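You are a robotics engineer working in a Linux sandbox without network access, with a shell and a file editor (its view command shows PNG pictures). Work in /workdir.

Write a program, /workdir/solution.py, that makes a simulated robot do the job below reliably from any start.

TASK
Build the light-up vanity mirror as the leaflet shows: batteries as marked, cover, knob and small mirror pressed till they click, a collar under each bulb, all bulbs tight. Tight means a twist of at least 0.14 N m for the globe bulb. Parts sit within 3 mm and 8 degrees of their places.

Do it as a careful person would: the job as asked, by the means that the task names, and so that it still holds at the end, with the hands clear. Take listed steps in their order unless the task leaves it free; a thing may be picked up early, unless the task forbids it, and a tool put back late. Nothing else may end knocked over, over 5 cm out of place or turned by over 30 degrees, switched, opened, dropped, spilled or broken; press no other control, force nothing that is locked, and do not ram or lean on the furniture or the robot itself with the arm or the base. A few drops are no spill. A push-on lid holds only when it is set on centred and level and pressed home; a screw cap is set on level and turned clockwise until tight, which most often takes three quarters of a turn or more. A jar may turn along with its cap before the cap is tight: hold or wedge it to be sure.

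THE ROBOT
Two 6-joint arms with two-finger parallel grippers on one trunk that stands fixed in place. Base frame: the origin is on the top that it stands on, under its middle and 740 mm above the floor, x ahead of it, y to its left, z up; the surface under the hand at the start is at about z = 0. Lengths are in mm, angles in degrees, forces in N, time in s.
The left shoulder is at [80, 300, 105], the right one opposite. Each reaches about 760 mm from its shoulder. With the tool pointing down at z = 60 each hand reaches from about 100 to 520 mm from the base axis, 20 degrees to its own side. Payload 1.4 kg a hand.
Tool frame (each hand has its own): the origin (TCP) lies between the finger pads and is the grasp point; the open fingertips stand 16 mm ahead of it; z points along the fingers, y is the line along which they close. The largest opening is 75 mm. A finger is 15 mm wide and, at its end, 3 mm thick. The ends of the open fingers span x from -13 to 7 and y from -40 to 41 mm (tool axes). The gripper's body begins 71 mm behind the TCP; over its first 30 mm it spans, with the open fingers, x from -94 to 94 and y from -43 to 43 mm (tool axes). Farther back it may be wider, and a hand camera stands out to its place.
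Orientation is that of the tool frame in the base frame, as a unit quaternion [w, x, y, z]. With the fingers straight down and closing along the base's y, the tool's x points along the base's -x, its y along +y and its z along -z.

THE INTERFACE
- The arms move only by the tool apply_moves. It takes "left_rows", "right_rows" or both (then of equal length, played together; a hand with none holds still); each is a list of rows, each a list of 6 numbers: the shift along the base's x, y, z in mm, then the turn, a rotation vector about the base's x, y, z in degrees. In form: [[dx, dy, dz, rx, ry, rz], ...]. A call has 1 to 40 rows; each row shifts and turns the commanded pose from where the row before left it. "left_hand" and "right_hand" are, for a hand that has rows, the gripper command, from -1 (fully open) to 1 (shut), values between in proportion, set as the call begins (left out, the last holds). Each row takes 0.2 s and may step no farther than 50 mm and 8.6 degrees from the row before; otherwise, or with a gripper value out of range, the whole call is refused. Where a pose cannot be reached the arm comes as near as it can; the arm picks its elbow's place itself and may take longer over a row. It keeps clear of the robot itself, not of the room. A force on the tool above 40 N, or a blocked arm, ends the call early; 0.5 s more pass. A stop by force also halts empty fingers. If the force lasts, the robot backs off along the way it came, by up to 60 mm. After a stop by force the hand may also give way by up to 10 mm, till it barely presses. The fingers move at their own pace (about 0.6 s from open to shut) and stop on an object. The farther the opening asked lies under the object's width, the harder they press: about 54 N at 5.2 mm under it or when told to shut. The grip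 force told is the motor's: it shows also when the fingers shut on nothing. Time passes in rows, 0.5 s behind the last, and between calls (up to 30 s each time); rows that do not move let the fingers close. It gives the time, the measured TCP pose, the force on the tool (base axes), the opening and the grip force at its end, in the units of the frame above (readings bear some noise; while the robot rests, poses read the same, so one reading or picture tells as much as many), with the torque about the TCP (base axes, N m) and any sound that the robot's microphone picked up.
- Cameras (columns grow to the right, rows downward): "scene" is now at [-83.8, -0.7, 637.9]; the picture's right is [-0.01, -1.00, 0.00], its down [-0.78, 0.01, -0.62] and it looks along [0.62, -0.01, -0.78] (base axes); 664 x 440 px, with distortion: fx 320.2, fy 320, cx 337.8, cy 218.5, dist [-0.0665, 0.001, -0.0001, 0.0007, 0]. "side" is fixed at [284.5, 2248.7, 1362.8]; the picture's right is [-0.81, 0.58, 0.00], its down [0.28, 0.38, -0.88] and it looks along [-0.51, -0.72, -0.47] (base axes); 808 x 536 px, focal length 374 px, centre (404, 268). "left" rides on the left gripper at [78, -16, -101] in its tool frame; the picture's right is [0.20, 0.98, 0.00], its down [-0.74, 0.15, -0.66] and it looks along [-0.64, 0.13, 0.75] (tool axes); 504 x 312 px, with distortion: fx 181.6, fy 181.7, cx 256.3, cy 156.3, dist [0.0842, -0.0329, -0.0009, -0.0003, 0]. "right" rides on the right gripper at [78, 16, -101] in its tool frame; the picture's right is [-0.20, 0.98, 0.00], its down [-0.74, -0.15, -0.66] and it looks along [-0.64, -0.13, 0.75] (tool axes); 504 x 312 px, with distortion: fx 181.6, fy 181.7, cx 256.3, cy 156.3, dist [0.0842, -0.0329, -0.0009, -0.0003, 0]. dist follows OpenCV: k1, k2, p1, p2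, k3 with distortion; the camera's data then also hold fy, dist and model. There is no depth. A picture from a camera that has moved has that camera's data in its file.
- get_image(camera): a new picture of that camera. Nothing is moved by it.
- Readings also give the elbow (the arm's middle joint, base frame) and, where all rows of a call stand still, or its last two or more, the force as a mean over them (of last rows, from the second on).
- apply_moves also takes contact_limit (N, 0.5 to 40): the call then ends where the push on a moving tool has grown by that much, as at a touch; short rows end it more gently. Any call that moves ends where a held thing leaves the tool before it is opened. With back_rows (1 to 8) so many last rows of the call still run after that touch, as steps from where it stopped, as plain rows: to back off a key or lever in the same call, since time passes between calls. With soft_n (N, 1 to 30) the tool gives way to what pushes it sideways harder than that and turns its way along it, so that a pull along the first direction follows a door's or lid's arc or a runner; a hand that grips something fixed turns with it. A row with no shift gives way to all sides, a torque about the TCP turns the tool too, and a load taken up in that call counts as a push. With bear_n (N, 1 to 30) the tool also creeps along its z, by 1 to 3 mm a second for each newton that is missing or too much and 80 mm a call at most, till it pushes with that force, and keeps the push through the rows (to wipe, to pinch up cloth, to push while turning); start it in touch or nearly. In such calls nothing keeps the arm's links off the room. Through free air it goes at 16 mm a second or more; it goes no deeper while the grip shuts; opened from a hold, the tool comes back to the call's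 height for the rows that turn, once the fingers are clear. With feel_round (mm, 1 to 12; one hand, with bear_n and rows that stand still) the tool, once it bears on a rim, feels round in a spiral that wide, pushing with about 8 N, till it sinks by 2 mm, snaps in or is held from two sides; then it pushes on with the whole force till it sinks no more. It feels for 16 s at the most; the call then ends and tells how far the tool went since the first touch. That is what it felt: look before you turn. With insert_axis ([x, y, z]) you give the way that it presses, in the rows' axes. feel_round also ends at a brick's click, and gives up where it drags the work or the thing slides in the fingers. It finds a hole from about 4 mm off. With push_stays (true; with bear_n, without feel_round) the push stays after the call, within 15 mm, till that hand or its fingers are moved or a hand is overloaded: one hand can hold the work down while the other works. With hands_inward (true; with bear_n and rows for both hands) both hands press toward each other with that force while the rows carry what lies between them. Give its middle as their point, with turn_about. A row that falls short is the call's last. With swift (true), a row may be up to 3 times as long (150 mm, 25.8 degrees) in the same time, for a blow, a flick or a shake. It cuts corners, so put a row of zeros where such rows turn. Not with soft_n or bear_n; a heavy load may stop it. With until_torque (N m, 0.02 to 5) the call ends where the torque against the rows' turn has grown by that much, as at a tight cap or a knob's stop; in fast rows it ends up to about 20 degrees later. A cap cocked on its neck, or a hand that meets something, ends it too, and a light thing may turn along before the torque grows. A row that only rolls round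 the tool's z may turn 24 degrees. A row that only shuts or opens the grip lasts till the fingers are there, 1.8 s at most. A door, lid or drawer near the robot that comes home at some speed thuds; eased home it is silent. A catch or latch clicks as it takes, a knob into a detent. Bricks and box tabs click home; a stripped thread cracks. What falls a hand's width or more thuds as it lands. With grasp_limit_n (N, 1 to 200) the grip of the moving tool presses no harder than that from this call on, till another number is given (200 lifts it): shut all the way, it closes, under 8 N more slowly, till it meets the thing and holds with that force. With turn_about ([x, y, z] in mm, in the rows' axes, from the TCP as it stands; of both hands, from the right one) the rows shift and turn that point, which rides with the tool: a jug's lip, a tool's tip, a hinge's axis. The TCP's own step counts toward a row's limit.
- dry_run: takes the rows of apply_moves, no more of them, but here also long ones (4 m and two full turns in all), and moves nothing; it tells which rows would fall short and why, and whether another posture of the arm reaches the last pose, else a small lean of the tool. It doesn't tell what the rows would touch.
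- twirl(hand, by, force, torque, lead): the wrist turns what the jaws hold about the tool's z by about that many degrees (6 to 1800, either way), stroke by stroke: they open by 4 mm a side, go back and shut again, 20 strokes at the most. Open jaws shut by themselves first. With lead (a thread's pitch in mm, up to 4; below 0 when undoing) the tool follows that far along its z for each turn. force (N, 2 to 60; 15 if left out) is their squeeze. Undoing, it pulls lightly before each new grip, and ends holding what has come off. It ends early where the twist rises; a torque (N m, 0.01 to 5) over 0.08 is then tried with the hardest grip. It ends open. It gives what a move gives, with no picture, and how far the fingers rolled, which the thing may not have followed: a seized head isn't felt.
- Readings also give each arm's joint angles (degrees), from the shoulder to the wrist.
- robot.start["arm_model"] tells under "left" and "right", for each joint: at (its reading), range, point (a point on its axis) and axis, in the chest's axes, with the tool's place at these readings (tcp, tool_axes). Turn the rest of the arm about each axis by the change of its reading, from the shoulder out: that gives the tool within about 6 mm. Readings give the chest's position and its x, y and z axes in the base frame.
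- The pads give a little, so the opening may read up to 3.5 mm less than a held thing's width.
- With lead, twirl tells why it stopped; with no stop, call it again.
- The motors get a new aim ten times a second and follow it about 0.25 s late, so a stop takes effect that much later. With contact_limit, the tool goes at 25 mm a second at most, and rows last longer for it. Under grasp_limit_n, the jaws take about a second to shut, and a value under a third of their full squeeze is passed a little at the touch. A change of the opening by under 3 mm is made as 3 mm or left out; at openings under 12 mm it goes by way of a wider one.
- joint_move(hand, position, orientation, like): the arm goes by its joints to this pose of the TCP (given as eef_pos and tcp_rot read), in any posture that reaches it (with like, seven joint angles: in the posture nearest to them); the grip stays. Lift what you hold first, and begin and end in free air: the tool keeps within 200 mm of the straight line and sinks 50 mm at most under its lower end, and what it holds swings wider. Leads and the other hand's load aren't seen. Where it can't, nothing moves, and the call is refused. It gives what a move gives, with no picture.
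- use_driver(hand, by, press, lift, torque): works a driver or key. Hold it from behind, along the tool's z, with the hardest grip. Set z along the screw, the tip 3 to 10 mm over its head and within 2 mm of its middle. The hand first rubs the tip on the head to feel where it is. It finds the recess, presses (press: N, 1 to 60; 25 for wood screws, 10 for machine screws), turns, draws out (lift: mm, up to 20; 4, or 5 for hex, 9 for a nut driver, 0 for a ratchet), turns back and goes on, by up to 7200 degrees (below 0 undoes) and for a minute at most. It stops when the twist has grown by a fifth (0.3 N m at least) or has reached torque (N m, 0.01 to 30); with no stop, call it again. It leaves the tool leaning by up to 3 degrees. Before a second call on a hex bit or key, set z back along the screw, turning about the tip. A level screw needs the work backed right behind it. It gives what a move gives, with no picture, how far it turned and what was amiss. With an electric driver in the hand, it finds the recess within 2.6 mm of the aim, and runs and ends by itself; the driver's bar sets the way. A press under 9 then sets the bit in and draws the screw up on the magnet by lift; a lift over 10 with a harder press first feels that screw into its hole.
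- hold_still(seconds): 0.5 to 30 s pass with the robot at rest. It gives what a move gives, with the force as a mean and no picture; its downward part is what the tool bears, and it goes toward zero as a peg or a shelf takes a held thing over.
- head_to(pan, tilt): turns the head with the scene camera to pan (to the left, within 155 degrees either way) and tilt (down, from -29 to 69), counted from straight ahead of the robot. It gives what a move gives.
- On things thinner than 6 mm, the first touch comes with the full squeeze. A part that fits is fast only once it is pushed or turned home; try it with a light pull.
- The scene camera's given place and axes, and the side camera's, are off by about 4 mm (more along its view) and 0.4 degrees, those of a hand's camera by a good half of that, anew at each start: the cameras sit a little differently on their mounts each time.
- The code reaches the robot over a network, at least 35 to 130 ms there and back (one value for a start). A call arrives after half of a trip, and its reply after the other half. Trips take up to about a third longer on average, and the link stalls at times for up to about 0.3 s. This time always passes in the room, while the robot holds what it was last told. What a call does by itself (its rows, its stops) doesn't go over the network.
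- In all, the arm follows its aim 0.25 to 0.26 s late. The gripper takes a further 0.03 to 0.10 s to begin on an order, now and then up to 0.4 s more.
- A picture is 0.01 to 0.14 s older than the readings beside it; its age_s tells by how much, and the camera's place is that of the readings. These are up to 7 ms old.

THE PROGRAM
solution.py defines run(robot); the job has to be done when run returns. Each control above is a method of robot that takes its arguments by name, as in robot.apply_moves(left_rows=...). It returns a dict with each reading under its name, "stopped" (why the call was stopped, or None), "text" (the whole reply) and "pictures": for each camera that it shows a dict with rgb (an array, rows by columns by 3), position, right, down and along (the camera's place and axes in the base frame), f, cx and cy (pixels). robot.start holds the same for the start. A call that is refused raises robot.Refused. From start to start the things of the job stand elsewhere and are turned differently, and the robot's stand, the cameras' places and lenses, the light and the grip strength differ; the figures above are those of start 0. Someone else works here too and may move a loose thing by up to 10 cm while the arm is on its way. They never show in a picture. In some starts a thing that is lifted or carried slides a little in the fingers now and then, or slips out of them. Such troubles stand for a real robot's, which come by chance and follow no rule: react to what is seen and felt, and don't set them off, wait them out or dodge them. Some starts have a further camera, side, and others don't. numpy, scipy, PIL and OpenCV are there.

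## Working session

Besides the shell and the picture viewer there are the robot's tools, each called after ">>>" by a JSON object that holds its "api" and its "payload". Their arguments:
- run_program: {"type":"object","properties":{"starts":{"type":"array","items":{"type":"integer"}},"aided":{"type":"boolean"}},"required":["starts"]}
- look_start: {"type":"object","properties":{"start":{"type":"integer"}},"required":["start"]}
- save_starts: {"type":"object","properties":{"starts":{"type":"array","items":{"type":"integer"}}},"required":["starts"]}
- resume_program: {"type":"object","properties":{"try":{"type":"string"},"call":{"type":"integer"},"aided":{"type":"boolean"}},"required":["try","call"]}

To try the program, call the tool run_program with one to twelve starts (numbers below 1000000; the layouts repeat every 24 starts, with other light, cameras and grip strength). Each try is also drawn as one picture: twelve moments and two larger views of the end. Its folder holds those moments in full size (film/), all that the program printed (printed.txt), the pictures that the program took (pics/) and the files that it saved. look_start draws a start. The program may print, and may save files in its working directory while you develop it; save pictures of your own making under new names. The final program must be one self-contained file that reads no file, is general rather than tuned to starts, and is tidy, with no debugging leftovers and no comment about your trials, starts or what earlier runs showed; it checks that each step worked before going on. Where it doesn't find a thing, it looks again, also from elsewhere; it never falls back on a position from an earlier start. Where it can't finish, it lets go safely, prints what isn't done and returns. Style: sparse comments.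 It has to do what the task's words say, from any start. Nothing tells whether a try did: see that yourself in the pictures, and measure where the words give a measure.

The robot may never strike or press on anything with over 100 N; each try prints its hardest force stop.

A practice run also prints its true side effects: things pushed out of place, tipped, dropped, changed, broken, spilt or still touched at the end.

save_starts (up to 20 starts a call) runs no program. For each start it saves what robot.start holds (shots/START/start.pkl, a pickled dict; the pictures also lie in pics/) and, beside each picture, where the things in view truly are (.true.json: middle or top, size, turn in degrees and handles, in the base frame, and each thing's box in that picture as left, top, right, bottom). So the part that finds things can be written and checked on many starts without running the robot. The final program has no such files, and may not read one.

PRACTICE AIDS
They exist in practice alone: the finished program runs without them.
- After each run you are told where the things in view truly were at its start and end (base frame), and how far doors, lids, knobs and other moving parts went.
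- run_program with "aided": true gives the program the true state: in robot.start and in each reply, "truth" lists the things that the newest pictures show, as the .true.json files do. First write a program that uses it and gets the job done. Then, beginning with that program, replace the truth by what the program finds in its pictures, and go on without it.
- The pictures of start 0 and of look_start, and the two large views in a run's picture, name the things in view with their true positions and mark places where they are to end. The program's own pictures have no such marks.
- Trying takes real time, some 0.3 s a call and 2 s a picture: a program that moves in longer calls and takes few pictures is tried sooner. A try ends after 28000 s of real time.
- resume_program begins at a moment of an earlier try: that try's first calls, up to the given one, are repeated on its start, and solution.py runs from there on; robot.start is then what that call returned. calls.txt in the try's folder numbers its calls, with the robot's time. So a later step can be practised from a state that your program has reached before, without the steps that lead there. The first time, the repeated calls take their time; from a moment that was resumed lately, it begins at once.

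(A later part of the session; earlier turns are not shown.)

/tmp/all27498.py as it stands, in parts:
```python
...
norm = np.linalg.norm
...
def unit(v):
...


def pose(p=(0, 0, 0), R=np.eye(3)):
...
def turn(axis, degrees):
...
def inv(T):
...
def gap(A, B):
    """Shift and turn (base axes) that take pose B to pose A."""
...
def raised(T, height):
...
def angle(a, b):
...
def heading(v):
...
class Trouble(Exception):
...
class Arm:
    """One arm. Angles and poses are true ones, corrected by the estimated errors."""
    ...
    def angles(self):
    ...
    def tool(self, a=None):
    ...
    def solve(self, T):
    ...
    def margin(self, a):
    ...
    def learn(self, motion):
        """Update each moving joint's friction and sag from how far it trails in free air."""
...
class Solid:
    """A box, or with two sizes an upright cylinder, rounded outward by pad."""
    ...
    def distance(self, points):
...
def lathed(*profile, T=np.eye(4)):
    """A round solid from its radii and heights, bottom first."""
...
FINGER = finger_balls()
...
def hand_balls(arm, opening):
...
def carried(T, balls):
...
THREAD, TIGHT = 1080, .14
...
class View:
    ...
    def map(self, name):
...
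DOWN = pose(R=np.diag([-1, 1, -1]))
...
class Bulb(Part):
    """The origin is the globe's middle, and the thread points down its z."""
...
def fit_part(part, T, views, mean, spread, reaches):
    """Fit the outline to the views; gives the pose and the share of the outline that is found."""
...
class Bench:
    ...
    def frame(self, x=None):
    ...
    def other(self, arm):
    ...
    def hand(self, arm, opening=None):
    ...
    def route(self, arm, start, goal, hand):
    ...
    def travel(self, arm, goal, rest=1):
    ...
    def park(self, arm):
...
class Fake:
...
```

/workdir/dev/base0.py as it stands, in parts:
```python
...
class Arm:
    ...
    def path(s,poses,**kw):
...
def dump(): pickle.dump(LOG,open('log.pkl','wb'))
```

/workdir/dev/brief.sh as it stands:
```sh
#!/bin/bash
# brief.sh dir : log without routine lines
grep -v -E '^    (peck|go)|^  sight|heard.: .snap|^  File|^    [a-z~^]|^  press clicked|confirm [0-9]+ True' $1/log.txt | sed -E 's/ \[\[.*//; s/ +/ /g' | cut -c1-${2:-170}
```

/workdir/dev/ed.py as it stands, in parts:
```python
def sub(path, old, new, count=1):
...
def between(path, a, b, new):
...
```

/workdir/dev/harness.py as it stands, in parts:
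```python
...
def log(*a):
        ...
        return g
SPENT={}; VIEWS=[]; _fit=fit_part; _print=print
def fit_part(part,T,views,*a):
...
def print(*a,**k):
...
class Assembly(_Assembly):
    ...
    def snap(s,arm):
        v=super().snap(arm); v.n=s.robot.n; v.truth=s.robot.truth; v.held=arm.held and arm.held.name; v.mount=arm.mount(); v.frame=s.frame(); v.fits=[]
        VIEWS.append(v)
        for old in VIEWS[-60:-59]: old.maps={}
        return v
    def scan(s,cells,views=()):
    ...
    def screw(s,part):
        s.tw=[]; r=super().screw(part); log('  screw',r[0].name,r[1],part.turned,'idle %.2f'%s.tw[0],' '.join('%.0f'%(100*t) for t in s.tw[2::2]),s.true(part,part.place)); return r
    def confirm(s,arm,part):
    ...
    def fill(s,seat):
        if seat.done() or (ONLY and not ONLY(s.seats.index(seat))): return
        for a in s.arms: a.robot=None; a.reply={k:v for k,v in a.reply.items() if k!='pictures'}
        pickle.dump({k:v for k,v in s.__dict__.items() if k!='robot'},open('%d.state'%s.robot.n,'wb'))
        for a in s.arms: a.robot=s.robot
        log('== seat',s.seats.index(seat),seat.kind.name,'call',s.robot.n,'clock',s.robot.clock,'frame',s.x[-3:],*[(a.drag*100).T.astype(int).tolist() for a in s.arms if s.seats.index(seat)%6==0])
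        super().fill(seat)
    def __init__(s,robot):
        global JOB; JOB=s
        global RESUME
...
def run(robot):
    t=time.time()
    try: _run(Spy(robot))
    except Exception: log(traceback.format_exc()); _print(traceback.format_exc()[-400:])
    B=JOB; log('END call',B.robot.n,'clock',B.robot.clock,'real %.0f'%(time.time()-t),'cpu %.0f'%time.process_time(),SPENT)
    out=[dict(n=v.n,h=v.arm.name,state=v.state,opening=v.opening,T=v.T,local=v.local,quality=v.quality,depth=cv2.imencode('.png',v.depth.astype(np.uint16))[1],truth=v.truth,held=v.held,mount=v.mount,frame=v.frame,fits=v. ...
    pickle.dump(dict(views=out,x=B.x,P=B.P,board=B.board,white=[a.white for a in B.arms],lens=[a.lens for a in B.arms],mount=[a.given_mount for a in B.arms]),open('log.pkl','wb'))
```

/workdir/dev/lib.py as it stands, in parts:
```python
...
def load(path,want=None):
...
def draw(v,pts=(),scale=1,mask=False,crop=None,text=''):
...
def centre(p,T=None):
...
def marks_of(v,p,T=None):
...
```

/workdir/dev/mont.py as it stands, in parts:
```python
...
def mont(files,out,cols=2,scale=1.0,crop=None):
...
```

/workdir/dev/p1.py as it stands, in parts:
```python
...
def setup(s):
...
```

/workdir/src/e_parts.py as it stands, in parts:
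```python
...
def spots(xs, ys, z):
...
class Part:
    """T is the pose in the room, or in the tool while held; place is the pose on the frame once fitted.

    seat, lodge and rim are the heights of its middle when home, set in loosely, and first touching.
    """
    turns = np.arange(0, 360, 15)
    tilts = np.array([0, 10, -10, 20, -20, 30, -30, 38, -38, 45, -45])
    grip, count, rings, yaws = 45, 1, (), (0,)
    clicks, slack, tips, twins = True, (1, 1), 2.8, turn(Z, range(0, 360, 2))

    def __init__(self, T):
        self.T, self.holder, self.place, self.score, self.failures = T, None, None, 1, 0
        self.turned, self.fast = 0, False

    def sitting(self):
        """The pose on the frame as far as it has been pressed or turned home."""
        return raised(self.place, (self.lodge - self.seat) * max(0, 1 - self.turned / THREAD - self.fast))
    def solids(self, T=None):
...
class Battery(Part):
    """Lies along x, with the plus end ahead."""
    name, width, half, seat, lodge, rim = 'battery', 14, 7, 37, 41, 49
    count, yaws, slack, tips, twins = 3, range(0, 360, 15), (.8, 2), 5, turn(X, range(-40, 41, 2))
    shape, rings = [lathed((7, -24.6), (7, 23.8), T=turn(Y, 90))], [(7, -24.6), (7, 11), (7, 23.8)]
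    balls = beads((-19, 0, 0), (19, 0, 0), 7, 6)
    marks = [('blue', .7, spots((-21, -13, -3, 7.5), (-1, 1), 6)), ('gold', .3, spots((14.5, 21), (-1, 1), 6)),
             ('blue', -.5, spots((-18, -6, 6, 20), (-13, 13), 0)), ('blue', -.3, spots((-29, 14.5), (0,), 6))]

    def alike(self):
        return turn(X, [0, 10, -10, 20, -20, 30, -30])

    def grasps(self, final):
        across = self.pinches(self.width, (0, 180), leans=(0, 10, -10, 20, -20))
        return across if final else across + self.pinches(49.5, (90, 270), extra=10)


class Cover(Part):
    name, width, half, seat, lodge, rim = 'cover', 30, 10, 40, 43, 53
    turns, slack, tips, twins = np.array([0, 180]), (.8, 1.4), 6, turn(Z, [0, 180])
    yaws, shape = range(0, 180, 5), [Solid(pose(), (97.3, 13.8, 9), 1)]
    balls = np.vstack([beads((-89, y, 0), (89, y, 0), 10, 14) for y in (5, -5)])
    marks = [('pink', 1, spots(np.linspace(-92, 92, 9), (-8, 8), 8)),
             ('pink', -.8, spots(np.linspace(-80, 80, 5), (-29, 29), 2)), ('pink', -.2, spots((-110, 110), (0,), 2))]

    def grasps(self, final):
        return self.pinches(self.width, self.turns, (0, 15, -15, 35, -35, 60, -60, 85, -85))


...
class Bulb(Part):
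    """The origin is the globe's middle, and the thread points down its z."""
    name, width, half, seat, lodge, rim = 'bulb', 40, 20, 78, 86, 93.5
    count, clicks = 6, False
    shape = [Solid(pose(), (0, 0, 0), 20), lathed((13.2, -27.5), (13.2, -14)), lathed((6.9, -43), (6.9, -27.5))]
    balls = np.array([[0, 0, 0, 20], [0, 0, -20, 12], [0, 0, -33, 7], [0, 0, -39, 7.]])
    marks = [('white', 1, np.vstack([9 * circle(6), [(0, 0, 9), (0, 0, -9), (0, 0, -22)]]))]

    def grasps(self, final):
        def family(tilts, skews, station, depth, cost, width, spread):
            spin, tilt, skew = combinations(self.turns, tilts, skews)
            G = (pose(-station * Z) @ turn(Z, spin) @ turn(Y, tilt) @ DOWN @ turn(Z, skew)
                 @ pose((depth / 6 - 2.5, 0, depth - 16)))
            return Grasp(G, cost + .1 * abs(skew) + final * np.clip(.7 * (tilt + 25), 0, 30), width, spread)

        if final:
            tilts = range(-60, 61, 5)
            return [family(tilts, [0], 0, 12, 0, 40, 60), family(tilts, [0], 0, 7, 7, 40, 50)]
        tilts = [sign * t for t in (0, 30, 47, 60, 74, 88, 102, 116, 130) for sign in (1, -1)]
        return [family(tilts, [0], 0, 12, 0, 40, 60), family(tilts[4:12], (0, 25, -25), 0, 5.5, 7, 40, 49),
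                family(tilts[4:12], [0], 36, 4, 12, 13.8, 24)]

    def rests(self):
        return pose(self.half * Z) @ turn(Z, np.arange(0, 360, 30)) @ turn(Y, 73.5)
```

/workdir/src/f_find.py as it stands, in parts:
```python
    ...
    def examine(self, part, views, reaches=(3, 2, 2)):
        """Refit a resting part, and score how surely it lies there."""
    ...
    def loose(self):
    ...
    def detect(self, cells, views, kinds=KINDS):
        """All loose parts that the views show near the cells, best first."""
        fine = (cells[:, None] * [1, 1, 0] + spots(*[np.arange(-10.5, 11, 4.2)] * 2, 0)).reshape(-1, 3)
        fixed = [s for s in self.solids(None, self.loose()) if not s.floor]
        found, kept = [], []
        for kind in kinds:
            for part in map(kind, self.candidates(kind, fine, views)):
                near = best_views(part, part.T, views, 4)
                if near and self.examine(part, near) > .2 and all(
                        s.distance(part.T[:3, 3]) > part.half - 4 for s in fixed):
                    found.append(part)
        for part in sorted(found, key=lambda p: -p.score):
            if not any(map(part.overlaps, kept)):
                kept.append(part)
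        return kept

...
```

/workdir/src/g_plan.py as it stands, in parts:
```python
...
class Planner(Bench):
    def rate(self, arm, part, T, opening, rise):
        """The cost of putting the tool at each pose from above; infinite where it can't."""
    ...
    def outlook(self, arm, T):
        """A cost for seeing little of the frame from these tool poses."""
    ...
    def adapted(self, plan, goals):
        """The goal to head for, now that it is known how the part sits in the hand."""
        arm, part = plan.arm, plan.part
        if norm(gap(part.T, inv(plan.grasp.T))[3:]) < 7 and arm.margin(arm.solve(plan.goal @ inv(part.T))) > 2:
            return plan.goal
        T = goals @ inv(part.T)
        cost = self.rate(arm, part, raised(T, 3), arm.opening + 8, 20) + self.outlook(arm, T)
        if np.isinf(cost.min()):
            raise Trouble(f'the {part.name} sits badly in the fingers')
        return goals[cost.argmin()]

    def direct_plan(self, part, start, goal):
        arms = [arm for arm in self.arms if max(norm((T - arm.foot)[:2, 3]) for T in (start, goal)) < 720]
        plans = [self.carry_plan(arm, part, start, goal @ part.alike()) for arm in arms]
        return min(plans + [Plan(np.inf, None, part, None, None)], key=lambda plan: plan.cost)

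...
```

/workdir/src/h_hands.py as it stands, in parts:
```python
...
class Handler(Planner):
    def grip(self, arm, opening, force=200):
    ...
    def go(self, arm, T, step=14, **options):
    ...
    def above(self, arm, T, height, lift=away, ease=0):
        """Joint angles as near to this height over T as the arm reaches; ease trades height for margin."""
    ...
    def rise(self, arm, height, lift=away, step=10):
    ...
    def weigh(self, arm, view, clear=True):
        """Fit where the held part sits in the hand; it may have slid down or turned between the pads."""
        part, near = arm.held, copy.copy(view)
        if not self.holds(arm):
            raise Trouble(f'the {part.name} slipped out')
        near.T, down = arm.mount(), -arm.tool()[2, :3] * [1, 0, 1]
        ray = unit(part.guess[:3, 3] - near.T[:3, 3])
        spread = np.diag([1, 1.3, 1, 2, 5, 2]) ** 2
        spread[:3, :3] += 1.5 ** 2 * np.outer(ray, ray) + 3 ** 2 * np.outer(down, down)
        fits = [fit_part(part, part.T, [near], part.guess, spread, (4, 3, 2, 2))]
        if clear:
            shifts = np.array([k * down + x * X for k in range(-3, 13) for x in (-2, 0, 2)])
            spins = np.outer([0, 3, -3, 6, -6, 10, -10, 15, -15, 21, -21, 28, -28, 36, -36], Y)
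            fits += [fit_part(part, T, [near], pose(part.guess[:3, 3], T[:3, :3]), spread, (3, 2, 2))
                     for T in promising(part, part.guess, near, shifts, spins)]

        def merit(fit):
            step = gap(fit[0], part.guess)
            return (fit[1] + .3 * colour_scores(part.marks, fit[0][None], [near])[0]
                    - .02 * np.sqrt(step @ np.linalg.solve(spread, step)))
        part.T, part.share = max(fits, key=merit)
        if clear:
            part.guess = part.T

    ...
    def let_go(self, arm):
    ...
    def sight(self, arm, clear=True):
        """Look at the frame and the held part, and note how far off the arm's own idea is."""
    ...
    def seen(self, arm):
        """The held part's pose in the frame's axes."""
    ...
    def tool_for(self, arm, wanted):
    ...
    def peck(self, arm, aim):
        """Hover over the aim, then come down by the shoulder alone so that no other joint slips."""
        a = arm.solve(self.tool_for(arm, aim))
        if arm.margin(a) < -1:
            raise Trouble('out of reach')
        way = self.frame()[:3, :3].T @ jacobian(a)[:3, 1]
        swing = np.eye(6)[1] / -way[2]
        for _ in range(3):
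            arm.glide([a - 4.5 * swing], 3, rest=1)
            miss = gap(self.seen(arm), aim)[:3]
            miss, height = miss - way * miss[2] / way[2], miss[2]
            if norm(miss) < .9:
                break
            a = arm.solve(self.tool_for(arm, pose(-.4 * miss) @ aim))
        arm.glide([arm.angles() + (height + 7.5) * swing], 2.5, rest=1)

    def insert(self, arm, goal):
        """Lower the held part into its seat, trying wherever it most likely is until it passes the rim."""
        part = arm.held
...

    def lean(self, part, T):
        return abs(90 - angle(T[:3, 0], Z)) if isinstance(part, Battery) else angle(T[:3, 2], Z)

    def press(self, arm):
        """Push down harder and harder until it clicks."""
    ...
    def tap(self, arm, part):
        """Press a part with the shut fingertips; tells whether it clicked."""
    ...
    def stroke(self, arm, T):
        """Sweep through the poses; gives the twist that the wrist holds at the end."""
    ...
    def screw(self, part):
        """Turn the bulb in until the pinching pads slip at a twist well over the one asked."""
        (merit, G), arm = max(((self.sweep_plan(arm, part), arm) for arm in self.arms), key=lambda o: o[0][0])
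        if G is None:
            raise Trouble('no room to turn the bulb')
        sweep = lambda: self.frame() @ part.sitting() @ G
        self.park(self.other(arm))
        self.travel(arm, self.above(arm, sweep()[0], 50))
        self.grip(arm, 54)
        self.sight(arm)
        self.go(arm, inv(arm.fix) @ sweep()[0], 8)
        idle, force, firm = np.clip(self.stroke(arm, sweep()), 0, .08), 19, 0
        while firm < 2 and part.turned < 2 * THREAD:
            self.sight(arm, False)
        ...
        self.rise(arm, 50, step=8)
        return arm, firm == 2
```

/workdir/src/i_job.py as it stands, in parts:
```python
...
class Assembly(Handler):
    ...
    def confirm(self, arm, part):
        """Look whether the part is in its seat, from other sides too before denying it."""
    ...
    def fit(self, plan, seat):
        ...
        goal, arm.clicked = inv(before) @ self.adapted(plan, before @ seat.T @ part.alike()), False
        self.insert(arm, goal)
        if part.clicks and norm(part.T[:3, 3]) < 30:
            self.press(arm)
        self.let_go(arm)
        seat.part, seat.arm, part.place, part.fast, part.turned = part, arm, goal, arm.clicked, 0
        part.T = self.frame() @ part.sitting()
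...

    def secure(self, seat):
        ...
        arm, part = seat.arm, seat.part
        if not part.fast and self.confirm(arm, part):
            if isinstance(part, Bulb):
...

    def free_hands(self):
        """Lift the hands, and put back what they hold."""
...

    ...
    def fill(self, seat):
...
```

View /workdir/v/a.png

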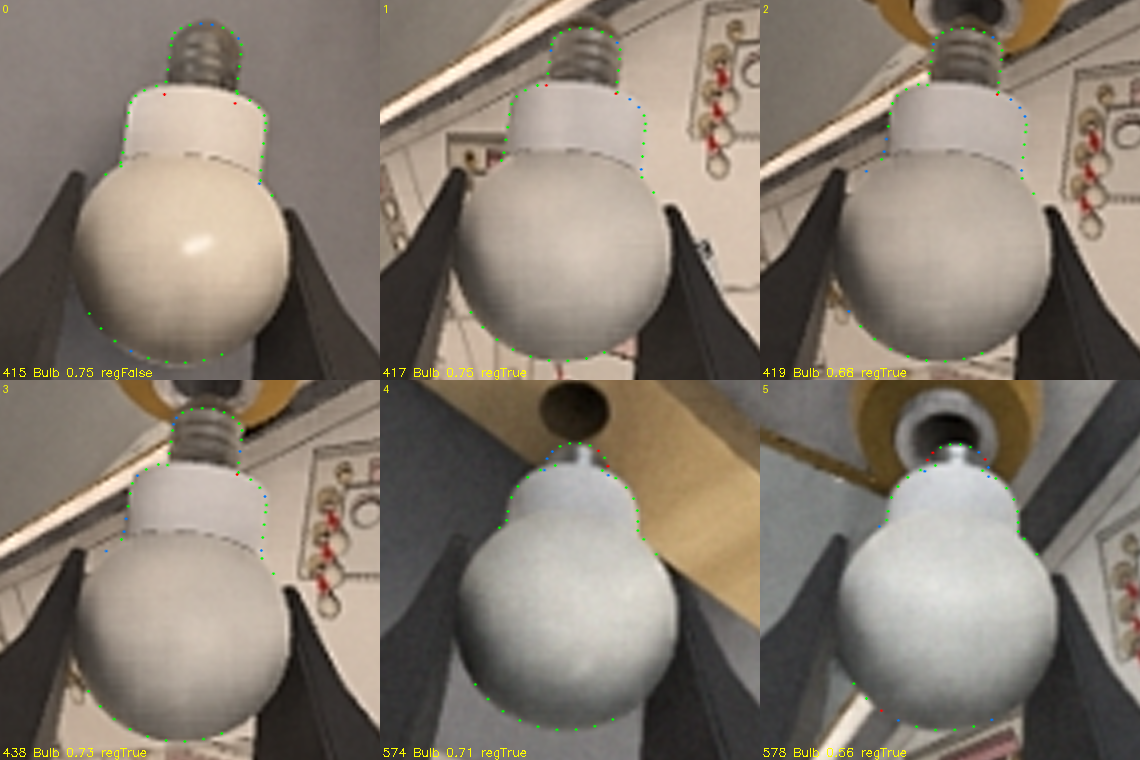

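```bash
cd /workdir; show(){ dev/brief.sh runs/028_start$1 135 | grep -B$3 -A$4 -m$5 "$2"; echo ----; }; show 17 "again: out of reach" 4 2 2; show 8 "knob does not" 4 3 1; show 8 "collar lies oth" 3 9 1; show 9 "collar is gone" 2 3 1;  show 21 "collar is gone" 2 3 1; show 4 "no battery can" 2 12 1; sed -n '/PLAN knob/,/PRINT/p' runs/028_start8/log.txt | grep -E "sight|peck|go " | sed -E 's/ +/ /g' | cut -c1-110 | head -22
```

```text
 spot 86 0.38 [-122.3 -466.1 5.7] t1 true [-122, -463, 11] y-80 t10
 spot 88 0.42 [-119.7 -467.4 5.7] t3 true [-122, -463, 11] y-80 t10
 shut 13.7 z 19.1 [-1.8 2.3 -1.7]
 weigh 93 [-1.5 0.9 -4.8 0.1 6.1 0.2] 0.75 12.9
PRINT trying again: out of reach
SCAN 83 call 107 col57(-72,-480,14) col55(-70,-341,15) bat51(-129,-463,10) bat51(-42,-452,9)
PLAN battery left cost 34 spread 34 tilts 11 14 [-129.2 -462.9 12.4 -76.2 1.4] -> [-100. 32. 37.] 0s call 107
 spot 111 0.72 [-121. -468. 5.7] t4 true [-122, -464, 11] y-74 t10
 spot 113 0.73 [-121.9 -462.3 16. ] t13 true [-122, -464, 11] y-74 t10
PRINT trying again: out of reach
RELAY battery right cost 34 spread 70 tilts 10 0 [ -42.1 -452.4 9.3 -12. 0.3] -> [ -99.8 -399.9 15. ] 6s call 117
 spot 121 0.72 [ -39.5 -454.7 5.2] t2 true [-34, -455, 7] y-3 t22
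----
 spot 204 0.80 [ -42.8 -468. 8.4] t0 true [-42, -467, 8] y-23 t0
 spot 206 0.80 [ -42.8 -467.9 8.3] t0 true [-42, -467, 8] y-23 t0
 shut 25.5 z 20.0 [-0.6 0.5 1. ]
 weigh 211 [-0.4 -0.2 -0.2 -0.2 0.1 -0.1] 0.67 24.9
PRINT trying again: the knob does not go in
SCAN 86 call 310 col88(-8,-319,18) kno83(-42,-468,9) bul26(-2,-470,19)
PLAN knob right cost 11 spread 46 tilts 10 10 [ -42.2 -467.8 8.6 -0. 0.4] -> [-100. -115. 39.] 0s call 310
 spot 313 0.80 [ -42.5 -468.1 8.5] t1 true [-43, -468, 8] y-22 t0
----
PLAN collar left cost 7 spread 64 tilts 0 0 [ -78.4 -338.7 17. 30.1 0. ] -> [-45. 138. 39.] 0s call 477
 spot 481 0.65 [ -89.1 -347.6 21.2] t10 true [-86, -346, 28] y8 t36
 spot 483 0.65 [ -94.8 -319.2 18.8] t1 true [-95, -318, 17] y-90 t0
PRINT trying again: the collar lies otherwise
PLAN collar left cost 7 spread 64 tilts 1 0 [ -95.5 -319.3 18.8 29.9 0.7] -> [-45. 138. 39.] 0s call 487
 spot 490 0.80 [ -95.9 -318.8 16.8] t1 true [-95, -317, 17] y-90 t0
 spot 492 0.84 [ -96.1 -316.4 17. ] t1 true [-96, -315, 17] y-90 t0
PRINT trying again: no hold on the collar
SCAN 111 call 511 col74(-97,-313,17) col69(-85,-353,15) bul59(-10,-240,58) bul50(-142,-253,27)
PLAN collar left cost 8 spread 64 tilts 10 10 [ -96.7 -312.8 17.1 -0.6 0.5] -> [-45. 138. 39.] 2s call 511
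 spot 515 0.78 [ -96.6 -314.1 17.1] t0 true [-96, -313, 17] y-89 t0
 spot 517 0.78 [ -96.9 -314.5 17.4] t1 true [-96, -313, 17] y-89 t0
 shut 43.5 z 26.7 [ 1.2 0.8 -1.2]
----
 spot 248 0.58 [-163.6 314.9 9.8] t1 true [-164, 313, 13] y132 t12
 spot 250 0.03 [-163.6 314.5 9. ] t0 true [-191, 373, 9] y180 t0
PRINT trying again: the collar is gone
SCAN 114 call 260 col84(-190,373,12) bul65(-204,225,22)
PLAN collar left cost 6 spread 64 tilts 0 0 [-189.7 372.8 12. 0.4 0.5] -> [ 97. 138. 39.] 0s call 260
 spot 263 0.86 [-190.3 373.1 9.2] t1 true [-191, 373, 9] y180 t0
----
 spot 404 0.80 [ 78.5 -286.8 16.3] t2 true [77, -288, 17] y62 t0
 spot 406 0.02 [ 77.6 -285.4 17.1] t0 true [0, -289, 17] y49 t0
PRINT trying again: the collar is gone
SCAN 112 call 418 bul88(-9,-239,58) col65(0,-289,18) bul58(131,-399,28)
PLAN collar right cost 6 spread 64 tilts 1 0 [ 0.1 -288.6 18.3 -0.5 1.4] -> [ -45. -138. 39.] 0s call 418
 spot 421 0.77 [ 1.5 -290.6 16.1] t2 true [0, -289, 17] y49 t0
----
 weigh 112 [ 1.6 0.1 -2.9 -0.2 0.3 -0.8] 0.74 13.0
== seat 2 battery call 127 clock 267.1 frame [298.7 121.1 0.7]
PRINT trying again: no battery can be taken
RELAY battery right cost 118 spread 60 tilts 20 0 [ 20.4 -269.3 15.8 169.7 0.2] -> [-199.8 -0.3 7. ] 5s call 131
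 spot 135 0.71 [ 20.3 -269. 14.8] t0 true [20, -270, 15] y171 t0
 spot 137 0.76 [ 20.1 -269.6 13.3] t0 true [20, -270, 15] y171 t0
 shut 49.5 z 28.4 [ 0.6 -2.6 1.8]
 weigh 142 [ 0.5 -0.4 0.2 -0.1 2.6 -0.2] 0.70 48.9
 weigh 144 [ 0.1 -0.5 0. 0.4 2.6 -0.6] 0.82 48.9
PLAN battery left cost 27 spread 34 tilts 10 0 [-199.7 -0.3 7. -60.6 20. ] -> [-100. 92. 37.] 0s call 147
 spot 151 0.82 [-200.7 0.4 8.2] t20 true [-200, 0, 7] y-61 t23
 spot 153 0.81 [-201. 0.1 8.9] t20 true [-200, 0, 7] y-61 t23
 shut 13.5 z 20.6 [0.6 0.1 0.2]
 weigh 158 [-0.6 0. -1.5 0.2 0.1 -0.2] 0.82 12.9
== seat 3 cover call 176 clock 362.2 frame [298.2 121.6 0.7]
----
 sight 213 [-100.3 -113.3 72.6] lean 0.2 true [-100, -113, 72] y22 t0 | 86/112 0.67
 sight 215 [ -98.3 -116.4 55.4] lean 0.3 true [-99, -116, 55] y22 t1 | 68/89 0.62
 peck 4 [-100. -115. 48.] -> [-102.1 -114. 49.2 45. 0.1] [-0.3, -1.7, 1.9]
 peck 4 [-100.5 -115.5 49. ] -> [ -98.1 -114.3 49. 44.6 0.2] [-1.0, -1.4, 3.4]
 peck 4 [-100.5 -115.5 49. ] -> [-101.7 -115.8 48.1 45. 0.2] [-0.1, 0.3, 2.3]
 peck 4 [-100.5 -115.5 49. ] -> [-100.8 -115.6 47.5 45.1 0.4] [-0.9, -3.4, -0.3]
 peck 4 [-100. -115. 49.] -> [-103.3 -115.8 49.4 44.8 0.2] [-1.1, -1.9, 2.8]
 sight 237 [ -98. -116. 60.4] lean 0.1 true [-98, -116, 60] y22 t0 | 71/90 0.67
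 peck 4 [-100. -115. 49.] -> [-102.6 -114.8 49.2 44.9 0.2] [0.6, 0.5, 3.6]
 peck 4 [-100. -115. 49.] -> [ -99.2 -117.3 49.2 44.9 0.1] [0.1, -0.5, 3.5]
 peck 4 [-100. -115. 49.] -> [-103.3 -115.7 49.4 45.1 0.5] [-1.4, -4.5, 2.2]
 peck 4 [-100. -115. 49.] -> [-103.9 -115.4 49.6 45.2 0.2] [-2.1, -3.6, 2.0]
 peck 4 [-100. -115. 49.] -> [ -96.9 -114.4 49.7 45.1 0.3] [-0.8, -0.1, 4.1]
 sight 259 [-102.2 -116. 58.2] lean 2.8 true [-102, -116, 58] y22 t1 | 76/90 0.62
 peck 4 [-100. -115. 49.] -> [-101.4 -118.1 49.7 44.9 0.5] [-0.3, -2.0, 3.2]
 peck 2 [-100. -115. 49.] -> [-101.9 -115.9 48.7 45.2 0.2] [-1.6, -3.0, 1.1]
 peck 4 [-100. -115. 49.] -> [-103. -114.1 49.2 44.6 0.3] [-1.6, -3.1, 1.5]
 peck 2 [-100. -115. 49.] -> [-100.2 -114.6 47.1 45.1 0.1] [-0.7, -3.2, 0.8]
 peck 3 [-100. -115.5 49. ] -> [-100.1 -115. 46.4 44.9 0.5] [0.8, 0.0, 1.4]
 sight 276 [-101.4 -115.9 61.6] lean 0.4 true [-101, -116, 61] y23 t1 | 72/87 0.68
 peck 4 [-100. -116. 49.] -> [-104. -116.6 50. 44.7 0.5] [-0.7, -3.1, 2.7]
 peck 4 [-100. -116. 49.] -> [ -99.9 -115.6 47.8 45. 0.3] [0.9, -0.4, 3.1]
```

```bash
cd /workdir; cat > dev/c8.py <<'E'
# bulb profile calibration on views with known orientation
exec(open('dev/lib.py').read())
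from scipy.optimize import minimize
S=[]
for run in ('28/8','28/9','28/21','27/0','26/0'):
    D,B,V=load(run,lambda d:d['fits'] and d['fits'][0][0]=='Bulb' and d['local'] is not None and not d['held'])
    for v in V.values():
        T=v.T@v.fits[0][1]; L=v.local@v.fits[0][1]; c=centre(Bulb(L))
        ts=[t for t in v.truth if t['name']=='globe bulb']
        if not ts or norm(v.fits[0][1][:3,3])>220: continue
        t=min(ts,key=lambda t:norm(np.array(t['centre'])-B.F[:3,3]-c))
        if norm(np.array(t['centre'])-B.F[:3,3]-c)>7 or v.fits[0][2]<.5: continue
        if t['tilt']==0: S.append((v,pose(T[:3,3]),0))
        elif t['tilt']==74: S.append((v,pose(T[:3,3])@turn(Z,heading(T[:3,2]))@turn(Y,73.7),1))
print(len(S),sum(s[2] for s in S))
def shape(q):
    r1,r2,z2,c1,r3,z3,c2,r4,z4=q
    return [Solid(pose(),(0,0,0),20),lathed((r2-c1,z2),(r2,z2+c1),(r1,-14)),lathed((r3-c2,z3),(r3,z3+c2),(r3,z2)),lathed((r4*.6,z4),(r4,z3))]
def tilts(out=False):
    e=[]
    for v,T,k in S:
        F,sh=fit_part(Bulb(T),T,[v],T,(3,3,3,8,8,8),(3,2,2)); side=unit(np.cross(T[:3,2],v.T[:3,3]-T[:3,3]))
        e.append((gap(F,T)[3:]@side,sh,angle(T[:3,2],v.T[:3,3]-T[:3,3]),k))
    e=np.array(e)
    for lo,hi in ((0,25),(25,35),(35,50),(50,70),(70,180)):
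        m=(e[:,2]>=lo)&(e[:,2]<hi)
        if m.any(): print('  view',lo,hi,m.sum(),'pitch err %.1f+-%.1f share %.2f'%(e[m,0].mean(),e[m,0].std(),e[m,1].mean()))
tilts()
Bulb.shape=shape([13.2,13.2,-27.5,1,6.9,-42.5,1,3,-45]); tilts()
v,T,k=[s for s in S if s[2]][0]
ims=[]
for v,T,k in [s for s in S if s[2]][:6]:
    F,sh=fit_part(Bulb(T),T,[v],T,(3,3,3,1,1,3),(3,2,2)); ims.append(draw(v,marks_of(v,Bulb(F)),7,crop=(centre(Bulb(F))-8*F[:3,2],190),text=str(v.n)))
mont(ims,'v/a.png',3,1)
pickle.dump([(v.file,) for v,T,k in S],open('/tmp/s.pkl','wb'))
E
python dev/c8.py
```

```text
17 3
  view 0 25 7 pitch err 0.0+-0.4 share 0.73
  view 35 50 5 pitch err 0.6+-0.9 share 0.69
  view 50 70 2 pitch err 0.6+-1.0 share 0.65
  view 70 180 3 pitch err 1.0+-2.0 share 0.74
  view 0 25 7 pitch err 0.1+-0.3 share 0.74
  view 35 50 5 pitch err -0.9+-1.3 share 0.70
  view 50 70 2 pitch err -0.3+-0.2 share 0.61
  view 70 180 3 pitch err 0.6+-3.9 share 0.74
```

View /workdir/v/a.png

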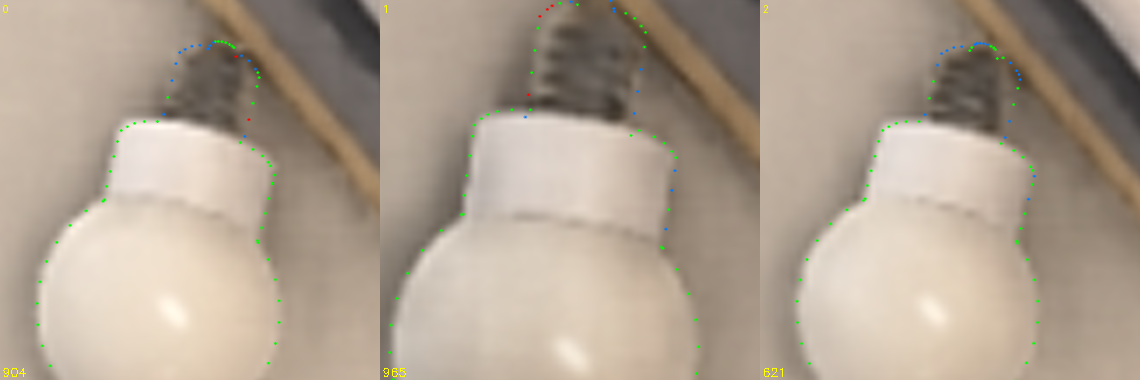

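```bash
cd /workdir; cat > dev/c9.py <<'E'
# in-hand bulb lean against truth for several profiles
exec(open('dev/lib.py').read())
S=[]
for run in ('28/8','28/9','28/21','27/0','26/0'):
    D,B,V=load(run,lambda d:d['fits'] and d['fits'][0][0]=='Bulb' and d['local'] is not None and d['held'])
    for v in V.values():
        T=v.T@v.fits[0][1]; L=v.local@v.fits[0][1]; c=centre(Bulb(L))
        ts=[t for t in v.truth if t['name']=='globe bulb']
        if not ts: continue
        t=min(ts,key=lambda t:norm(np.array(t['centre'])-B.F[:3,3]-c))
        if norm(np.array(t['centre'])-B.F[:3,3]-c)<9 and t['tilt']<15: S.append((v,T,t['tilt'],angle(T[:3,2],v.T[:3,3]-T[:3,3])))
print(len(S)); print('true',np.array([s[2] for s in S])); print('view',np.array([s[3] for s in S]).astype(int))
def shape(q):
    r1,r2,z2,c1,r3,z3,c2,h2=q
    return [Solid(pose(),(0,0,0),20),lathed((r2-c1,z2),(r2,z2+c1),(r1,-14)),lathed((r3-c2,z3),(r3,z3+h2),(r3,z2))]
def tilts(name):
    e=[]
    for v,T,t,_ in S:
        sp=np.diag([1.5,1.5,2.5,5,5,5])**2; S0=pose(T[:3,3])
        F,sh=max((fit_part(Bulb(T),U,[v],S0,sp,(4,3,2,2)) for U in (T,S0)),key=lambda f:f[1]); e.append((angle(F[:3,2],Z),t,sh))
    e=np.array(e); print(name,e[:,0].round().astype(int),'rms %.2f share %.3f'%(np.sqrt(((e[:,0]-e[:,1])**2).mean()),e[:,2].mean()))
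tilts('old ')
for q in ([13.2,13.2,-27.5,.6,6.3,-43,1.5,1.5],[13.2,13.2,-27.5,.6,6.3,-45,3.5,4],[13.1,13.1,-27.5,.6,6.5,-44.5,3,3.5],[13,13,-27.2,.5,6.3,-45.5,3.8,5],[13.2,13.2,-28,1,6.5,-45.5,4,4]):
    Bulb.shape=shape(q); print(q); tilts('    ')
E
python dev/c9.py
```

```text
31
true [ 0  3  3  0  4  8 10 10  0  4  4  4  2  3  1  0  3  3  4  3  0  4  2  0  5  4  0  0  4  4  4]
view [48 47 47 50 70 70 70 77 72 58 58 64 48 49 47 44 44 45 49 49 51 63 60 61 59 59 60 57 57 57 63]
old  [3 1 1 3 2 1 1 7 5 2 0 5 2 0 2 1 2 1 1 1 3 1 3 1 1 0 1 4 0 0 6] rms 3.29 share 0.650
[13.2, 13.2, -27.5, 0.6, 6.3, -43, 1.5, 1.5]
     [0 3 3 1 2 2 3 4 2 4 3 3 2 2 1 0 3 4 4 2 2 4 0 4 4 3 5 2 4 3 3] rms 2.40 share 0.676
[13.2, 13.2, -27.5, 0.6, 6.3, -45, 3.5, 4]
     [1 3 3 1 3 1 1 3 5 4 3 8 2 3 2 1 4 4 5 3 2 4 1 4 4 3 5 0 4 4 8] rms 3.02 share 0.673
[13.1, 13.1, -27.5, 0.6, 6.5, -44.5, 3, 3.5]
     [0 3 3 1 3 1 1 3 5 4 3 8 2 3 1 0 4 4 4 2 2 4 1 3 4 5 4 1 4 3 8] rms 2.99 share 0.676
[13, 13, -27.2, 0.5, 6.3, -45.5, 3.8, 5]
     [ 1  3  4  0  3  1  0  9  6  4  3  7  2  3  2  1  4  4  4  3  1  8  1  3 11  1  4  1  4  4  8] rms 3.05 share 0.665
[13.2, 13.2, -28, 1, 6.5, -45.5, 4, 4]
     [ 1  2  2  1  3  1  1 10  5  3  2  3  1  2  1  0  3  3  4  2  2  4  1  3  4  2  4  0  4  3  8] rms 2.73 share 0.688
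```

```bash
cd /workdir; cat > /tmp/e.py <<'E'
exec(open('/workdir/dev/ed.py').read())
sub('e_parts.py',"""    shape = [Solid(pose(), (0, 0, 0), 20), lathed((13.2, -27.5), (13.2, -14)), lathed((6.9, -43), (6.9, -27.5))]
""","""    shape = [Solid(pose(), (0, 0, 0), 20), lathed((12.2, -28), (13.2, -27), (13.2, -14)),
             lathed((2.5, -45.5), (6.5, -41.5), (6.5, -28))]
""")
sub('e_parts.py',"    count, clicks = 6, False\n    shape = [Solid","    count, clicks, wobble, stem = 6, False, 2.5, 43\n    shape = [Solid")
sub('e_parts.py',"    grip, count, rings, yaws = 45, 1, (), (0,)\n","    grip, count, rings, yaws, wobble, stem, span = 45, 1, (), (0,), 5, 0, 0\n")
sub('e_parts.py',"    count, yaws, slack, tips, twins = 3, range(0, 360, 15), (.8, 2), 5, turn(X, range(-40, 41, 2))\n",
"    count, yaws, span, slack, tips, twins = 3, range(0, 360, 15), 24, (.8, 2), 5, turn(X, range(-40, 41, 2))\n")
sub('e_parts.py',"    yaws, shape = range(0, 180, 5), [Solid","    yaws, span, shape = range(0, 180, 5), 97, [Solid")
sub('h_hands.py',"np.diag([1, 1.3, 1, 2, 5, 2]) ** 2","np.diag([1, 1.3, 1, 2, part.wobble, 2]) ** 2")
between('h_hands.py','        for _ in range(3):\n            arm.glide([a - 4.5','    def lean','''        for _ in range(6):
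            arm.glide([a - 4.5 * swing], 3, rest=1)
            miss = gap(self.seen(arm), aim)[:3]
            miss, height = miss - way * miss[2] / way[2], miss[2]
            if norm(miss) < .9:
                break
            a = arm.solve(self.tool_for(arm, pose(-.4 * miss) @ aim))
        arm.glide([arm.angles() + (height + 7.5) * swing], 2.5, rest=1)

    def lodged(self, arm, bias=0):
        """Look whether both ends of the held part are past the rim."""
        self.sight(arm, False)
        part, T = arm.held, self.seen(arm)
        return T[2, 3] + part.span * abs(T[2, 0]) < (part.lodge + part.rim) / 2 + max(0, bias)

    def insert(self, arm, goal):
        """Lower the held part into its seat, trying wherever it most likely is until it passes the rim."""
        part = arm.held
        top = raised(goal, part.rim - part.seat)
        self.travel(arm, self.above(arm, self.frame() @ top @ inv(part.T), 22, raised))
        self.sight(arm)
        arm.learn(self.go(arm, self.tool_for(arm, raised(top, 9)), 6))
        eye = inv(self.frame()) @ self.sight(arm, False).T
        ray, ahead = unit((self.seen(arm) - eye)[:3, 3]), np.cross((self.seen(arm) @ inv(part.T))[:3, 1], Z)
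        doubt = 1.7 ** 2 * np.outer(ray, ray) + (part.stem / 22) ** 2 * np.outer(ahead, ahead) + .7 ** 2 * np.eye(3)
        mean, grid = np.zeros(3), spots(*[np.arange(-7, 7.1, .5)] * 2, 0)
        fits = lambda offsets: np.exp(-norm((offsets @ goal[:3, :3])[..., :2] / part.slack, axis=-1) ** 4)
        near, untried, levels = fits(grid[:, None] - grid), np.ones(len(grid)), []
        for attempt in range(20):
            d = (grid - mean)[:, :2]
            belief = untried * (1 + (d @ np.linalg.inv(doubt[:2, :2]) * d).sum(1) / 4) ** -3
            self.peck(arm, pose(grid[(near @ belief).argmax()] + mean[2] * Z) @ top)
            landed = gap(self.seen(arm), top)[:3]
            if landed[2] < np.percentile(levels or [-.5], 70) - 1.5:
                self.go(arm, self.tool_for(arm, pose(landed * [1, 1, 0] + (part.lodge - part.seat - 2) * Z) @ goal),
                        3, push=-2 * Z)
                if self.lodged(arm, mean[2]):
                    break
                self.go(arm, self.tool_for(arm, pose(landed * [1, 1, 0] + 5 * Z) @ top), 4)
            else:
                if not levels:
                    gain = doubt[2] / (doubt[2, 2] + .6 ** 2)
                    mean, doubt = gain * np.clip(landed[2], -1.5, 4), doubt - np.outer(gain, doubt[2])
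                levels.append(landed[2])
            untried *= 1 - .75 * fits(grid - landed)
            if attempt % 5 == 4:
                self.go(arm, self.tool_for(arm, raised(top, 12)), 6)
                self.sight(arm)
        else:
            raise Trouble(f'the {part.name} does not go in')
        if self.lean(part, self.seen(arm)) > 9 + part.stem / 8:
            raise Trouble(f'the {part.name} has turned in the fingers')

''')
between('h_hands.py','        sweep = lambda: self.frame()',None,'''        poses = lambda count=len(G): self.frame() @ part.sitting() @ G[(len(G) - count) // 2:][:count]
        self.park(self.other(arm))
        self.travel(arm, self.above(arm, poses()[0], 50))
        self.grip(arm, 54)
        self.sight(arm)
        self.go(arm, inv(arm.fix) @ poses()[0], 8)
        idle, force, firm = np.clip(self.stroke(arm, poses()), 0, .08), 19, 0
        while firm < 2 and part.turned < 1.6 * THREAD:
            count = min(len(G), max(8, (THREAD - part.turned) // 5 + 1))
            if count > 8:
                self.sight(arm, False)
            back = norm((inv(arm.fix) @ poses() - arm.tool())[:, :3, :3], axis=(1, 2)).argmin()
            self.stroke(arm, poses()[(len(G) - count) // 2:back + 1][::-1])
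            self.grip(arm, 0, force)
            if abs(arm.opening - part.width) > 4:
                raise Trouble('no hold on the bulb')
            part.turned += 5 * (count - 1)
            twist = self.stroke(arm, poses(count)) - idle
            firm = firm + 1 if twist > 1.3 * TIGHT and part.turned > THREAD else 0
            if not firm and part.turned > 1.15 * THREAD:
                force = min(30, 1.1 * force)
            self.grip(arm, 52)
        self.rise(arm, 50, step=8)
        return arm, firm == 2
''')
between('g_plan.py','''        if norm(gap(part.T, inv(plan.grasp.T))[3:]) < 7''','    def direct_plan','''        goals = np.concatenate([plan.goal[None], goals])
        T = goals @ inv(part.T)
        cost = self.rate(arm, part, raised(T, 3), arm.opening + 8, 20) + self.outlook(arm, T)
        if arm.margin(arm.solve(raised(T[0], np.array([0, 22])))).min() > 1:
            cost[0] = min(cost[0] - 10, 99 if norm(gap(part.T, inv(plan.grasp.T))[3:]) < 9 else np.inf)
        if np.isinf(cost.min()):
            raise Trouble(f'the {part.name} sits badly in the fingers')
        return goals[cost.argmin()]

''')
sub('i_job.py','''        self.insert(arm, goal)
        if part.clicks and norm(part.T[:3, 3]) < 30:
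            self.press(arm)
        self.let_go(arm)
''','''        for _ in range(3):
            self.insert(arm, goal)
            if part.clicks and norm(part.T[:3, 3]) < 30:
                self.press(arm)
            if arm.clicked or not part.clicks or self.lodged(arm, 1):
                break
            self.rise(arm, 25, raised)
        else:
            raise Trouble(f'the {part.name} does not stay in')
        self.let_go(arm)
''')
between('i_job.py','''        if not part.fast and self.confirm''','    def free_hands','''        there = part.fast or self.confirm(arm, part)
        if there and not part.fast:
            if isinstance(part, Bulb):
                part.fast = self.screw(part)
            else:
                part.fast = not part.clicks or self.tap(arm, part) or self.tap(arm, part)
        if part.fast:
            return
        if part.turned > THREAD and there:
            part.turned = THREAD
        else:
            seat.part, part.place = None, None
            part.failures += 1
            self.suspects += [] if there else [part.T[:3, 3]]
        raise Trouble(f'the {part.name} is not home')

''')
sub('h_hands.py',"        return arm, firm == 2\n","        return firm == 2\n")
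sub('f_find.py','''        fixed = [s for s in self.solids(None, self.loose()) if not s.floor]
''','''        fixed = [s for s in self.solids(None, self.parts) if not s.floor]
        fitted = [part for part in self.parts if part.place is not None]
''')
sub('f_find.py','''                if near and self.examine(part, near) > .2 and all(
                        s.distance(part.T[:3, 3]) > part.half - 4 for s in fixed):
                    found.append(part)
''','''                if not near or self.examine(part, near) < .2:
                    continue
                free = lambda solids: all(s.distance(part.T[:3, 3]) > part.half - 4 for s in solids)
                if (part.score > .5 or free(fixed)) and all(free(p.solids()) for p in fitted):
                    found.append(part)
''')
h='/workdir/dev/harness.py'
sub(h,"log('  screw',r[0].name,r[1],part.turned,","log('  screw',r,part.turned,")
sub(h,"""        for old in VIEWS[-60:-59]: old.maps={}
""","""        while len(VIEWS)>2+len(OUT): OUT.append(pack(VIEWS[len(OUT)])); VIEWS[len(OUT)-1]=None
""")
between(h,"    out=[dict(n=v.n","    pickle.dump(dict(views=out","    out=OUT+[pack(v) for v in VIEWS[len(OUT):]]; pickle.dump(HOVER,open('hover.pkl','wb'))\n")
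sub(h,"SPENT={}; VIEWS=[];","""def pack(v): return dict(n=v.n,h=v.arm.name,state=v.state,opening=v.opening,T=v.T,local=v.local,quality=v.quality,depth=cv2.imencode('.png',v.depth.astype(np.uint16))[1],truth=v.truth,held=v.held,mount=v.mount,frame=v.frame,fits=v.fits)
HOVER=[]; _glide=Arm.glide
def glide(s,route,step=32,*a,**k):
    b=(s.name,JOB.robot.n,step,s.command.copy(),s.read.copy(),s.angles(),np.array(route[-1]),s.drag.copy()); r=_glide(s,route,step,*a,**k)
    if step<=3: HOVER.append(b+(s.command.copy(),s.read.copy(),s.angles()))
    return r
Arm.glide=glide
import resource
OUT=[]; SPENT={}; VIEWS=[];""")
sub(h,"'cpu %.0f'%time.process_time(),SPENT","'cpu %.0f'%time.process_time(),'MB',resource.getrusage(0).ru_maxrss//1024")
sub(h,"""        super().fill(seat)
""","""        super().fill(seat)
        if s.seats.index(seat)%6==0: log('MB',resource.getrusage(0).ru_maxrss//1024)
""")
E
python /tmp/e.py; dev/mk.sh; sed -n '/def secure/,/def free_hands/p' src/i_job.py; cat dev/fake.py | head -30
```

```text
    def secure(self, seat):
        """Press or turn the part home, unless it has clicked; what stays loose is taken up anew."""
        arm, part = seat.arm, seat.part
        there = part.fast or self.confirm(arm, part)
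        if there and not part.fast:
            if isinstance(part, Bulb):
                part.fast = self.screw(part)
            else:
                part.fast = not part.clicks or self.tap(arm, part) or self.tap(arm, part)
        if part.fast:
            return
        if part.turned > THREAD and there:
            part.turned = THREAD
        else:
            seat.part, part.place = None, None
            part.failures += 1
            self.suspects += [] if there else [part.T[:3, 3]]
        raise Trouble(f'the {part.name} is not home')

    def free_hands(self):
# kinematic stand-in for the robot with a crude renderer (development only)
import pickle, json, copy
FR={0:(345,70),3:(345,70),7:(345,70),10:(345,70),16:(345,70),19:(345,70),20:(345,70),21:(345,70),1:(295,220),8:(295,220),2:(345,-230),13:(345,-230),4:(295,120),12:(295,120),5:(345,20),6:(345,170),9:(345,170),11:(345,170),15:(345,170),22:(345,170),14:(345,120),17:(295,320),18:(295,520),23:(295,520)}
class Refused(Exception): pass
class Fake:
    Refused=Refused
    def __init__(s,seed,err=1):
        s.start=pickle.load(open(f'/workdir/shots/{seed%24}/start.pkl','rb')); s.rng=np.random.default_rng(seed)
        s.F=pose((*FR[seed%24],0)); s.clock=0; s.calls=0; s.pics=0; s.polys=[]
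        s.A={h:Arm(s,h,ERROR_MEAN+err*ERROR_SD*s.rng.normal(size=len(ERROR_SD))*.8) for h in ('left','right')}
    def reply(s,stopped=None):
        r=dict(stopped=stopped,text='',clock=s.clock)
        for h,A in s.A.items():
            T=A.foot@forward(A.read); q=A.read*A.signs+[0,0,90,0,90,0]
            r.update({h+'_eef_pos':T[:3,3].round(1),h+'_tcp_rot':np.roll(Rotation.from_matrix(T[:3,:3]).as_quat(),1).round(3),h+'_joint angles':np.insert(q,2,0).round(1),h+'_opening':A.opening,h+'_grasp_force':0,h+'_ft_force':[0,0,0],h+'_wrist_torque':[0,0,0]})
        return r
    def apply_moves(s,**k):
        s.calls+=1
        for h,A in s.A.items():
            rows=k.get(h+'_rows')
            if rows is None: continue
            assert 1<=len(rows)<=40
            if h+'_hand' in k: assert -1<=k[h+'_hand']<=1; s.grip(A,(1-k[h+'_hand'])*37.5)
            for r in rows:
                r=np.array(r,float); assert norm(r[:3])<=50 and norm(r[3:])<=8.6,r
                A.command=inverse(moved(forward(A.command),r)); assert np.isfinite(A.command).all()
                A.read=np.clip(A.read,A.command-FRICTION*.8,A.command+FRICTION*.8)
                s.step(A)
            s.clock+=.2*len(rows)+.6
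        return s.reply()
```

```bash
cd /workdir; cat > dev/p3.py <<'E'
exec(open('dev/p1.py').read().split("if __name__")[0])
print(Fake(0).start['arm_model']['left']['range'])
for s,kind,xy in ((18,Cover,(389,928)),(23,Collar,(461,849)),(23,Bulb,(480,798))):
    B=setup(s); p=min((p for p in B.parts if type(p) is kind),key=lambda p:norm(p.T[:2,3]-xy)); arm=B.arms[0]
    print(s,p.name,p.T[:3,3],'yaw',heading(p.T[:3,0]),'r',norm((p.T-arm.foot)[:2,3]),'dir',heading((p.T-arm.foot)[:3,3]),[(q.name,q.T[:3,3].round()) for q in B.parts if q is not p and norm((q.T-p.T)[:3,3])<170])
arm=B.arms[0]; hand=hand_balls(arm,60)
for lean in (0,10,20,30,45,60,70):
  out=[]
  for tipz in (12,20,28):
    best=(0,)
    for pitch in range(-70,71,2):
        R=turn(X,lean)@turn(Y,pitch)@DOWN@pose((-2,0,-14)); z=R[:3,2]; R=turn(Z,-heading(z))@R
        r=np.arange(500,800,3.); T=pose(np.c_[arm.foot[0,3]+r,arm.foot[1,3]+0*r,tipz+0*r])@R
        a=arm.solve(T); b=carried(T[0],hand[2*len(FINGER):]); f=carried(T[0],hand[:2*len(FINGER)][hand[:2*len(FINGER),2]<-20])
        ok=arm.margin(a)>1
        if ok.any() and min((b[:,2]-b[:,3]).min(),(f[:,2]-f[:,3]).min())>11: best=max(best,(r[ok].max(),pitch,round(angle(z,-Z))))
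    out.append(best)
  print('lean',lean,[tuple(map(int,o)) for o in out])
E
python dev/p3.py
```

```text
[[-148.0, 173.0], [-88.0, 118.0], [0.0, 0.0], [2.0, 175.0], [-88.0, 88.0], [2.0, 178.0], [-118.0, 118.0]]
18 cover [389. 928.  18.] yaw -177.0 r 709.0954942742197 dir 62.34720784892474 []
23 collar [461. 849.  17.] yaw -84.0 r 679.7736461499519 dir 53.849928478407115 [('bulb', array([480., 798.,  29.]))]
23 bulb [480.03 797.57  28.58] yaw 50.0 r 651.0810351761735 dir 49.82450498920557 [('collar', array([461., 849.,  17.]))]
lean 0 [(680, -48, 48), (686, -50, 50), (698, -54, 54)]
lean 10 [(674, -46, 47), (689, -50, 51), (695, -52, 53)]
lean 20 [(680, -44, 47), (692, -48, 51), (698, -50, 53)]
lean 30 [(695, -42, 50), (704, -46, 53), (713, -50, 56)]
lean 45 [(0,), (725, -40, 57), (734, -46, 61)]
lean 60 [(0,), (0,), (0,)]
lean 70 [(0,), (0,), (0,)]
```

```bash
cd /workdir; python - <<'E'
import sys; sys.path.insert(0,'dev')
from mont import mont
from PIL import Image
import numpy as np,glob
ims=[]
for s in (18,23):
    im=Image.open(f'shots/{s}/pics/000_scene.png').convert('RGB').crop((0,60,330,330)).resize((660,540),Image.BICUBIC); ims.append(np.array(im))
mont(ims,'v/a.png',2,1)
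E
```

```text
(no output)
```

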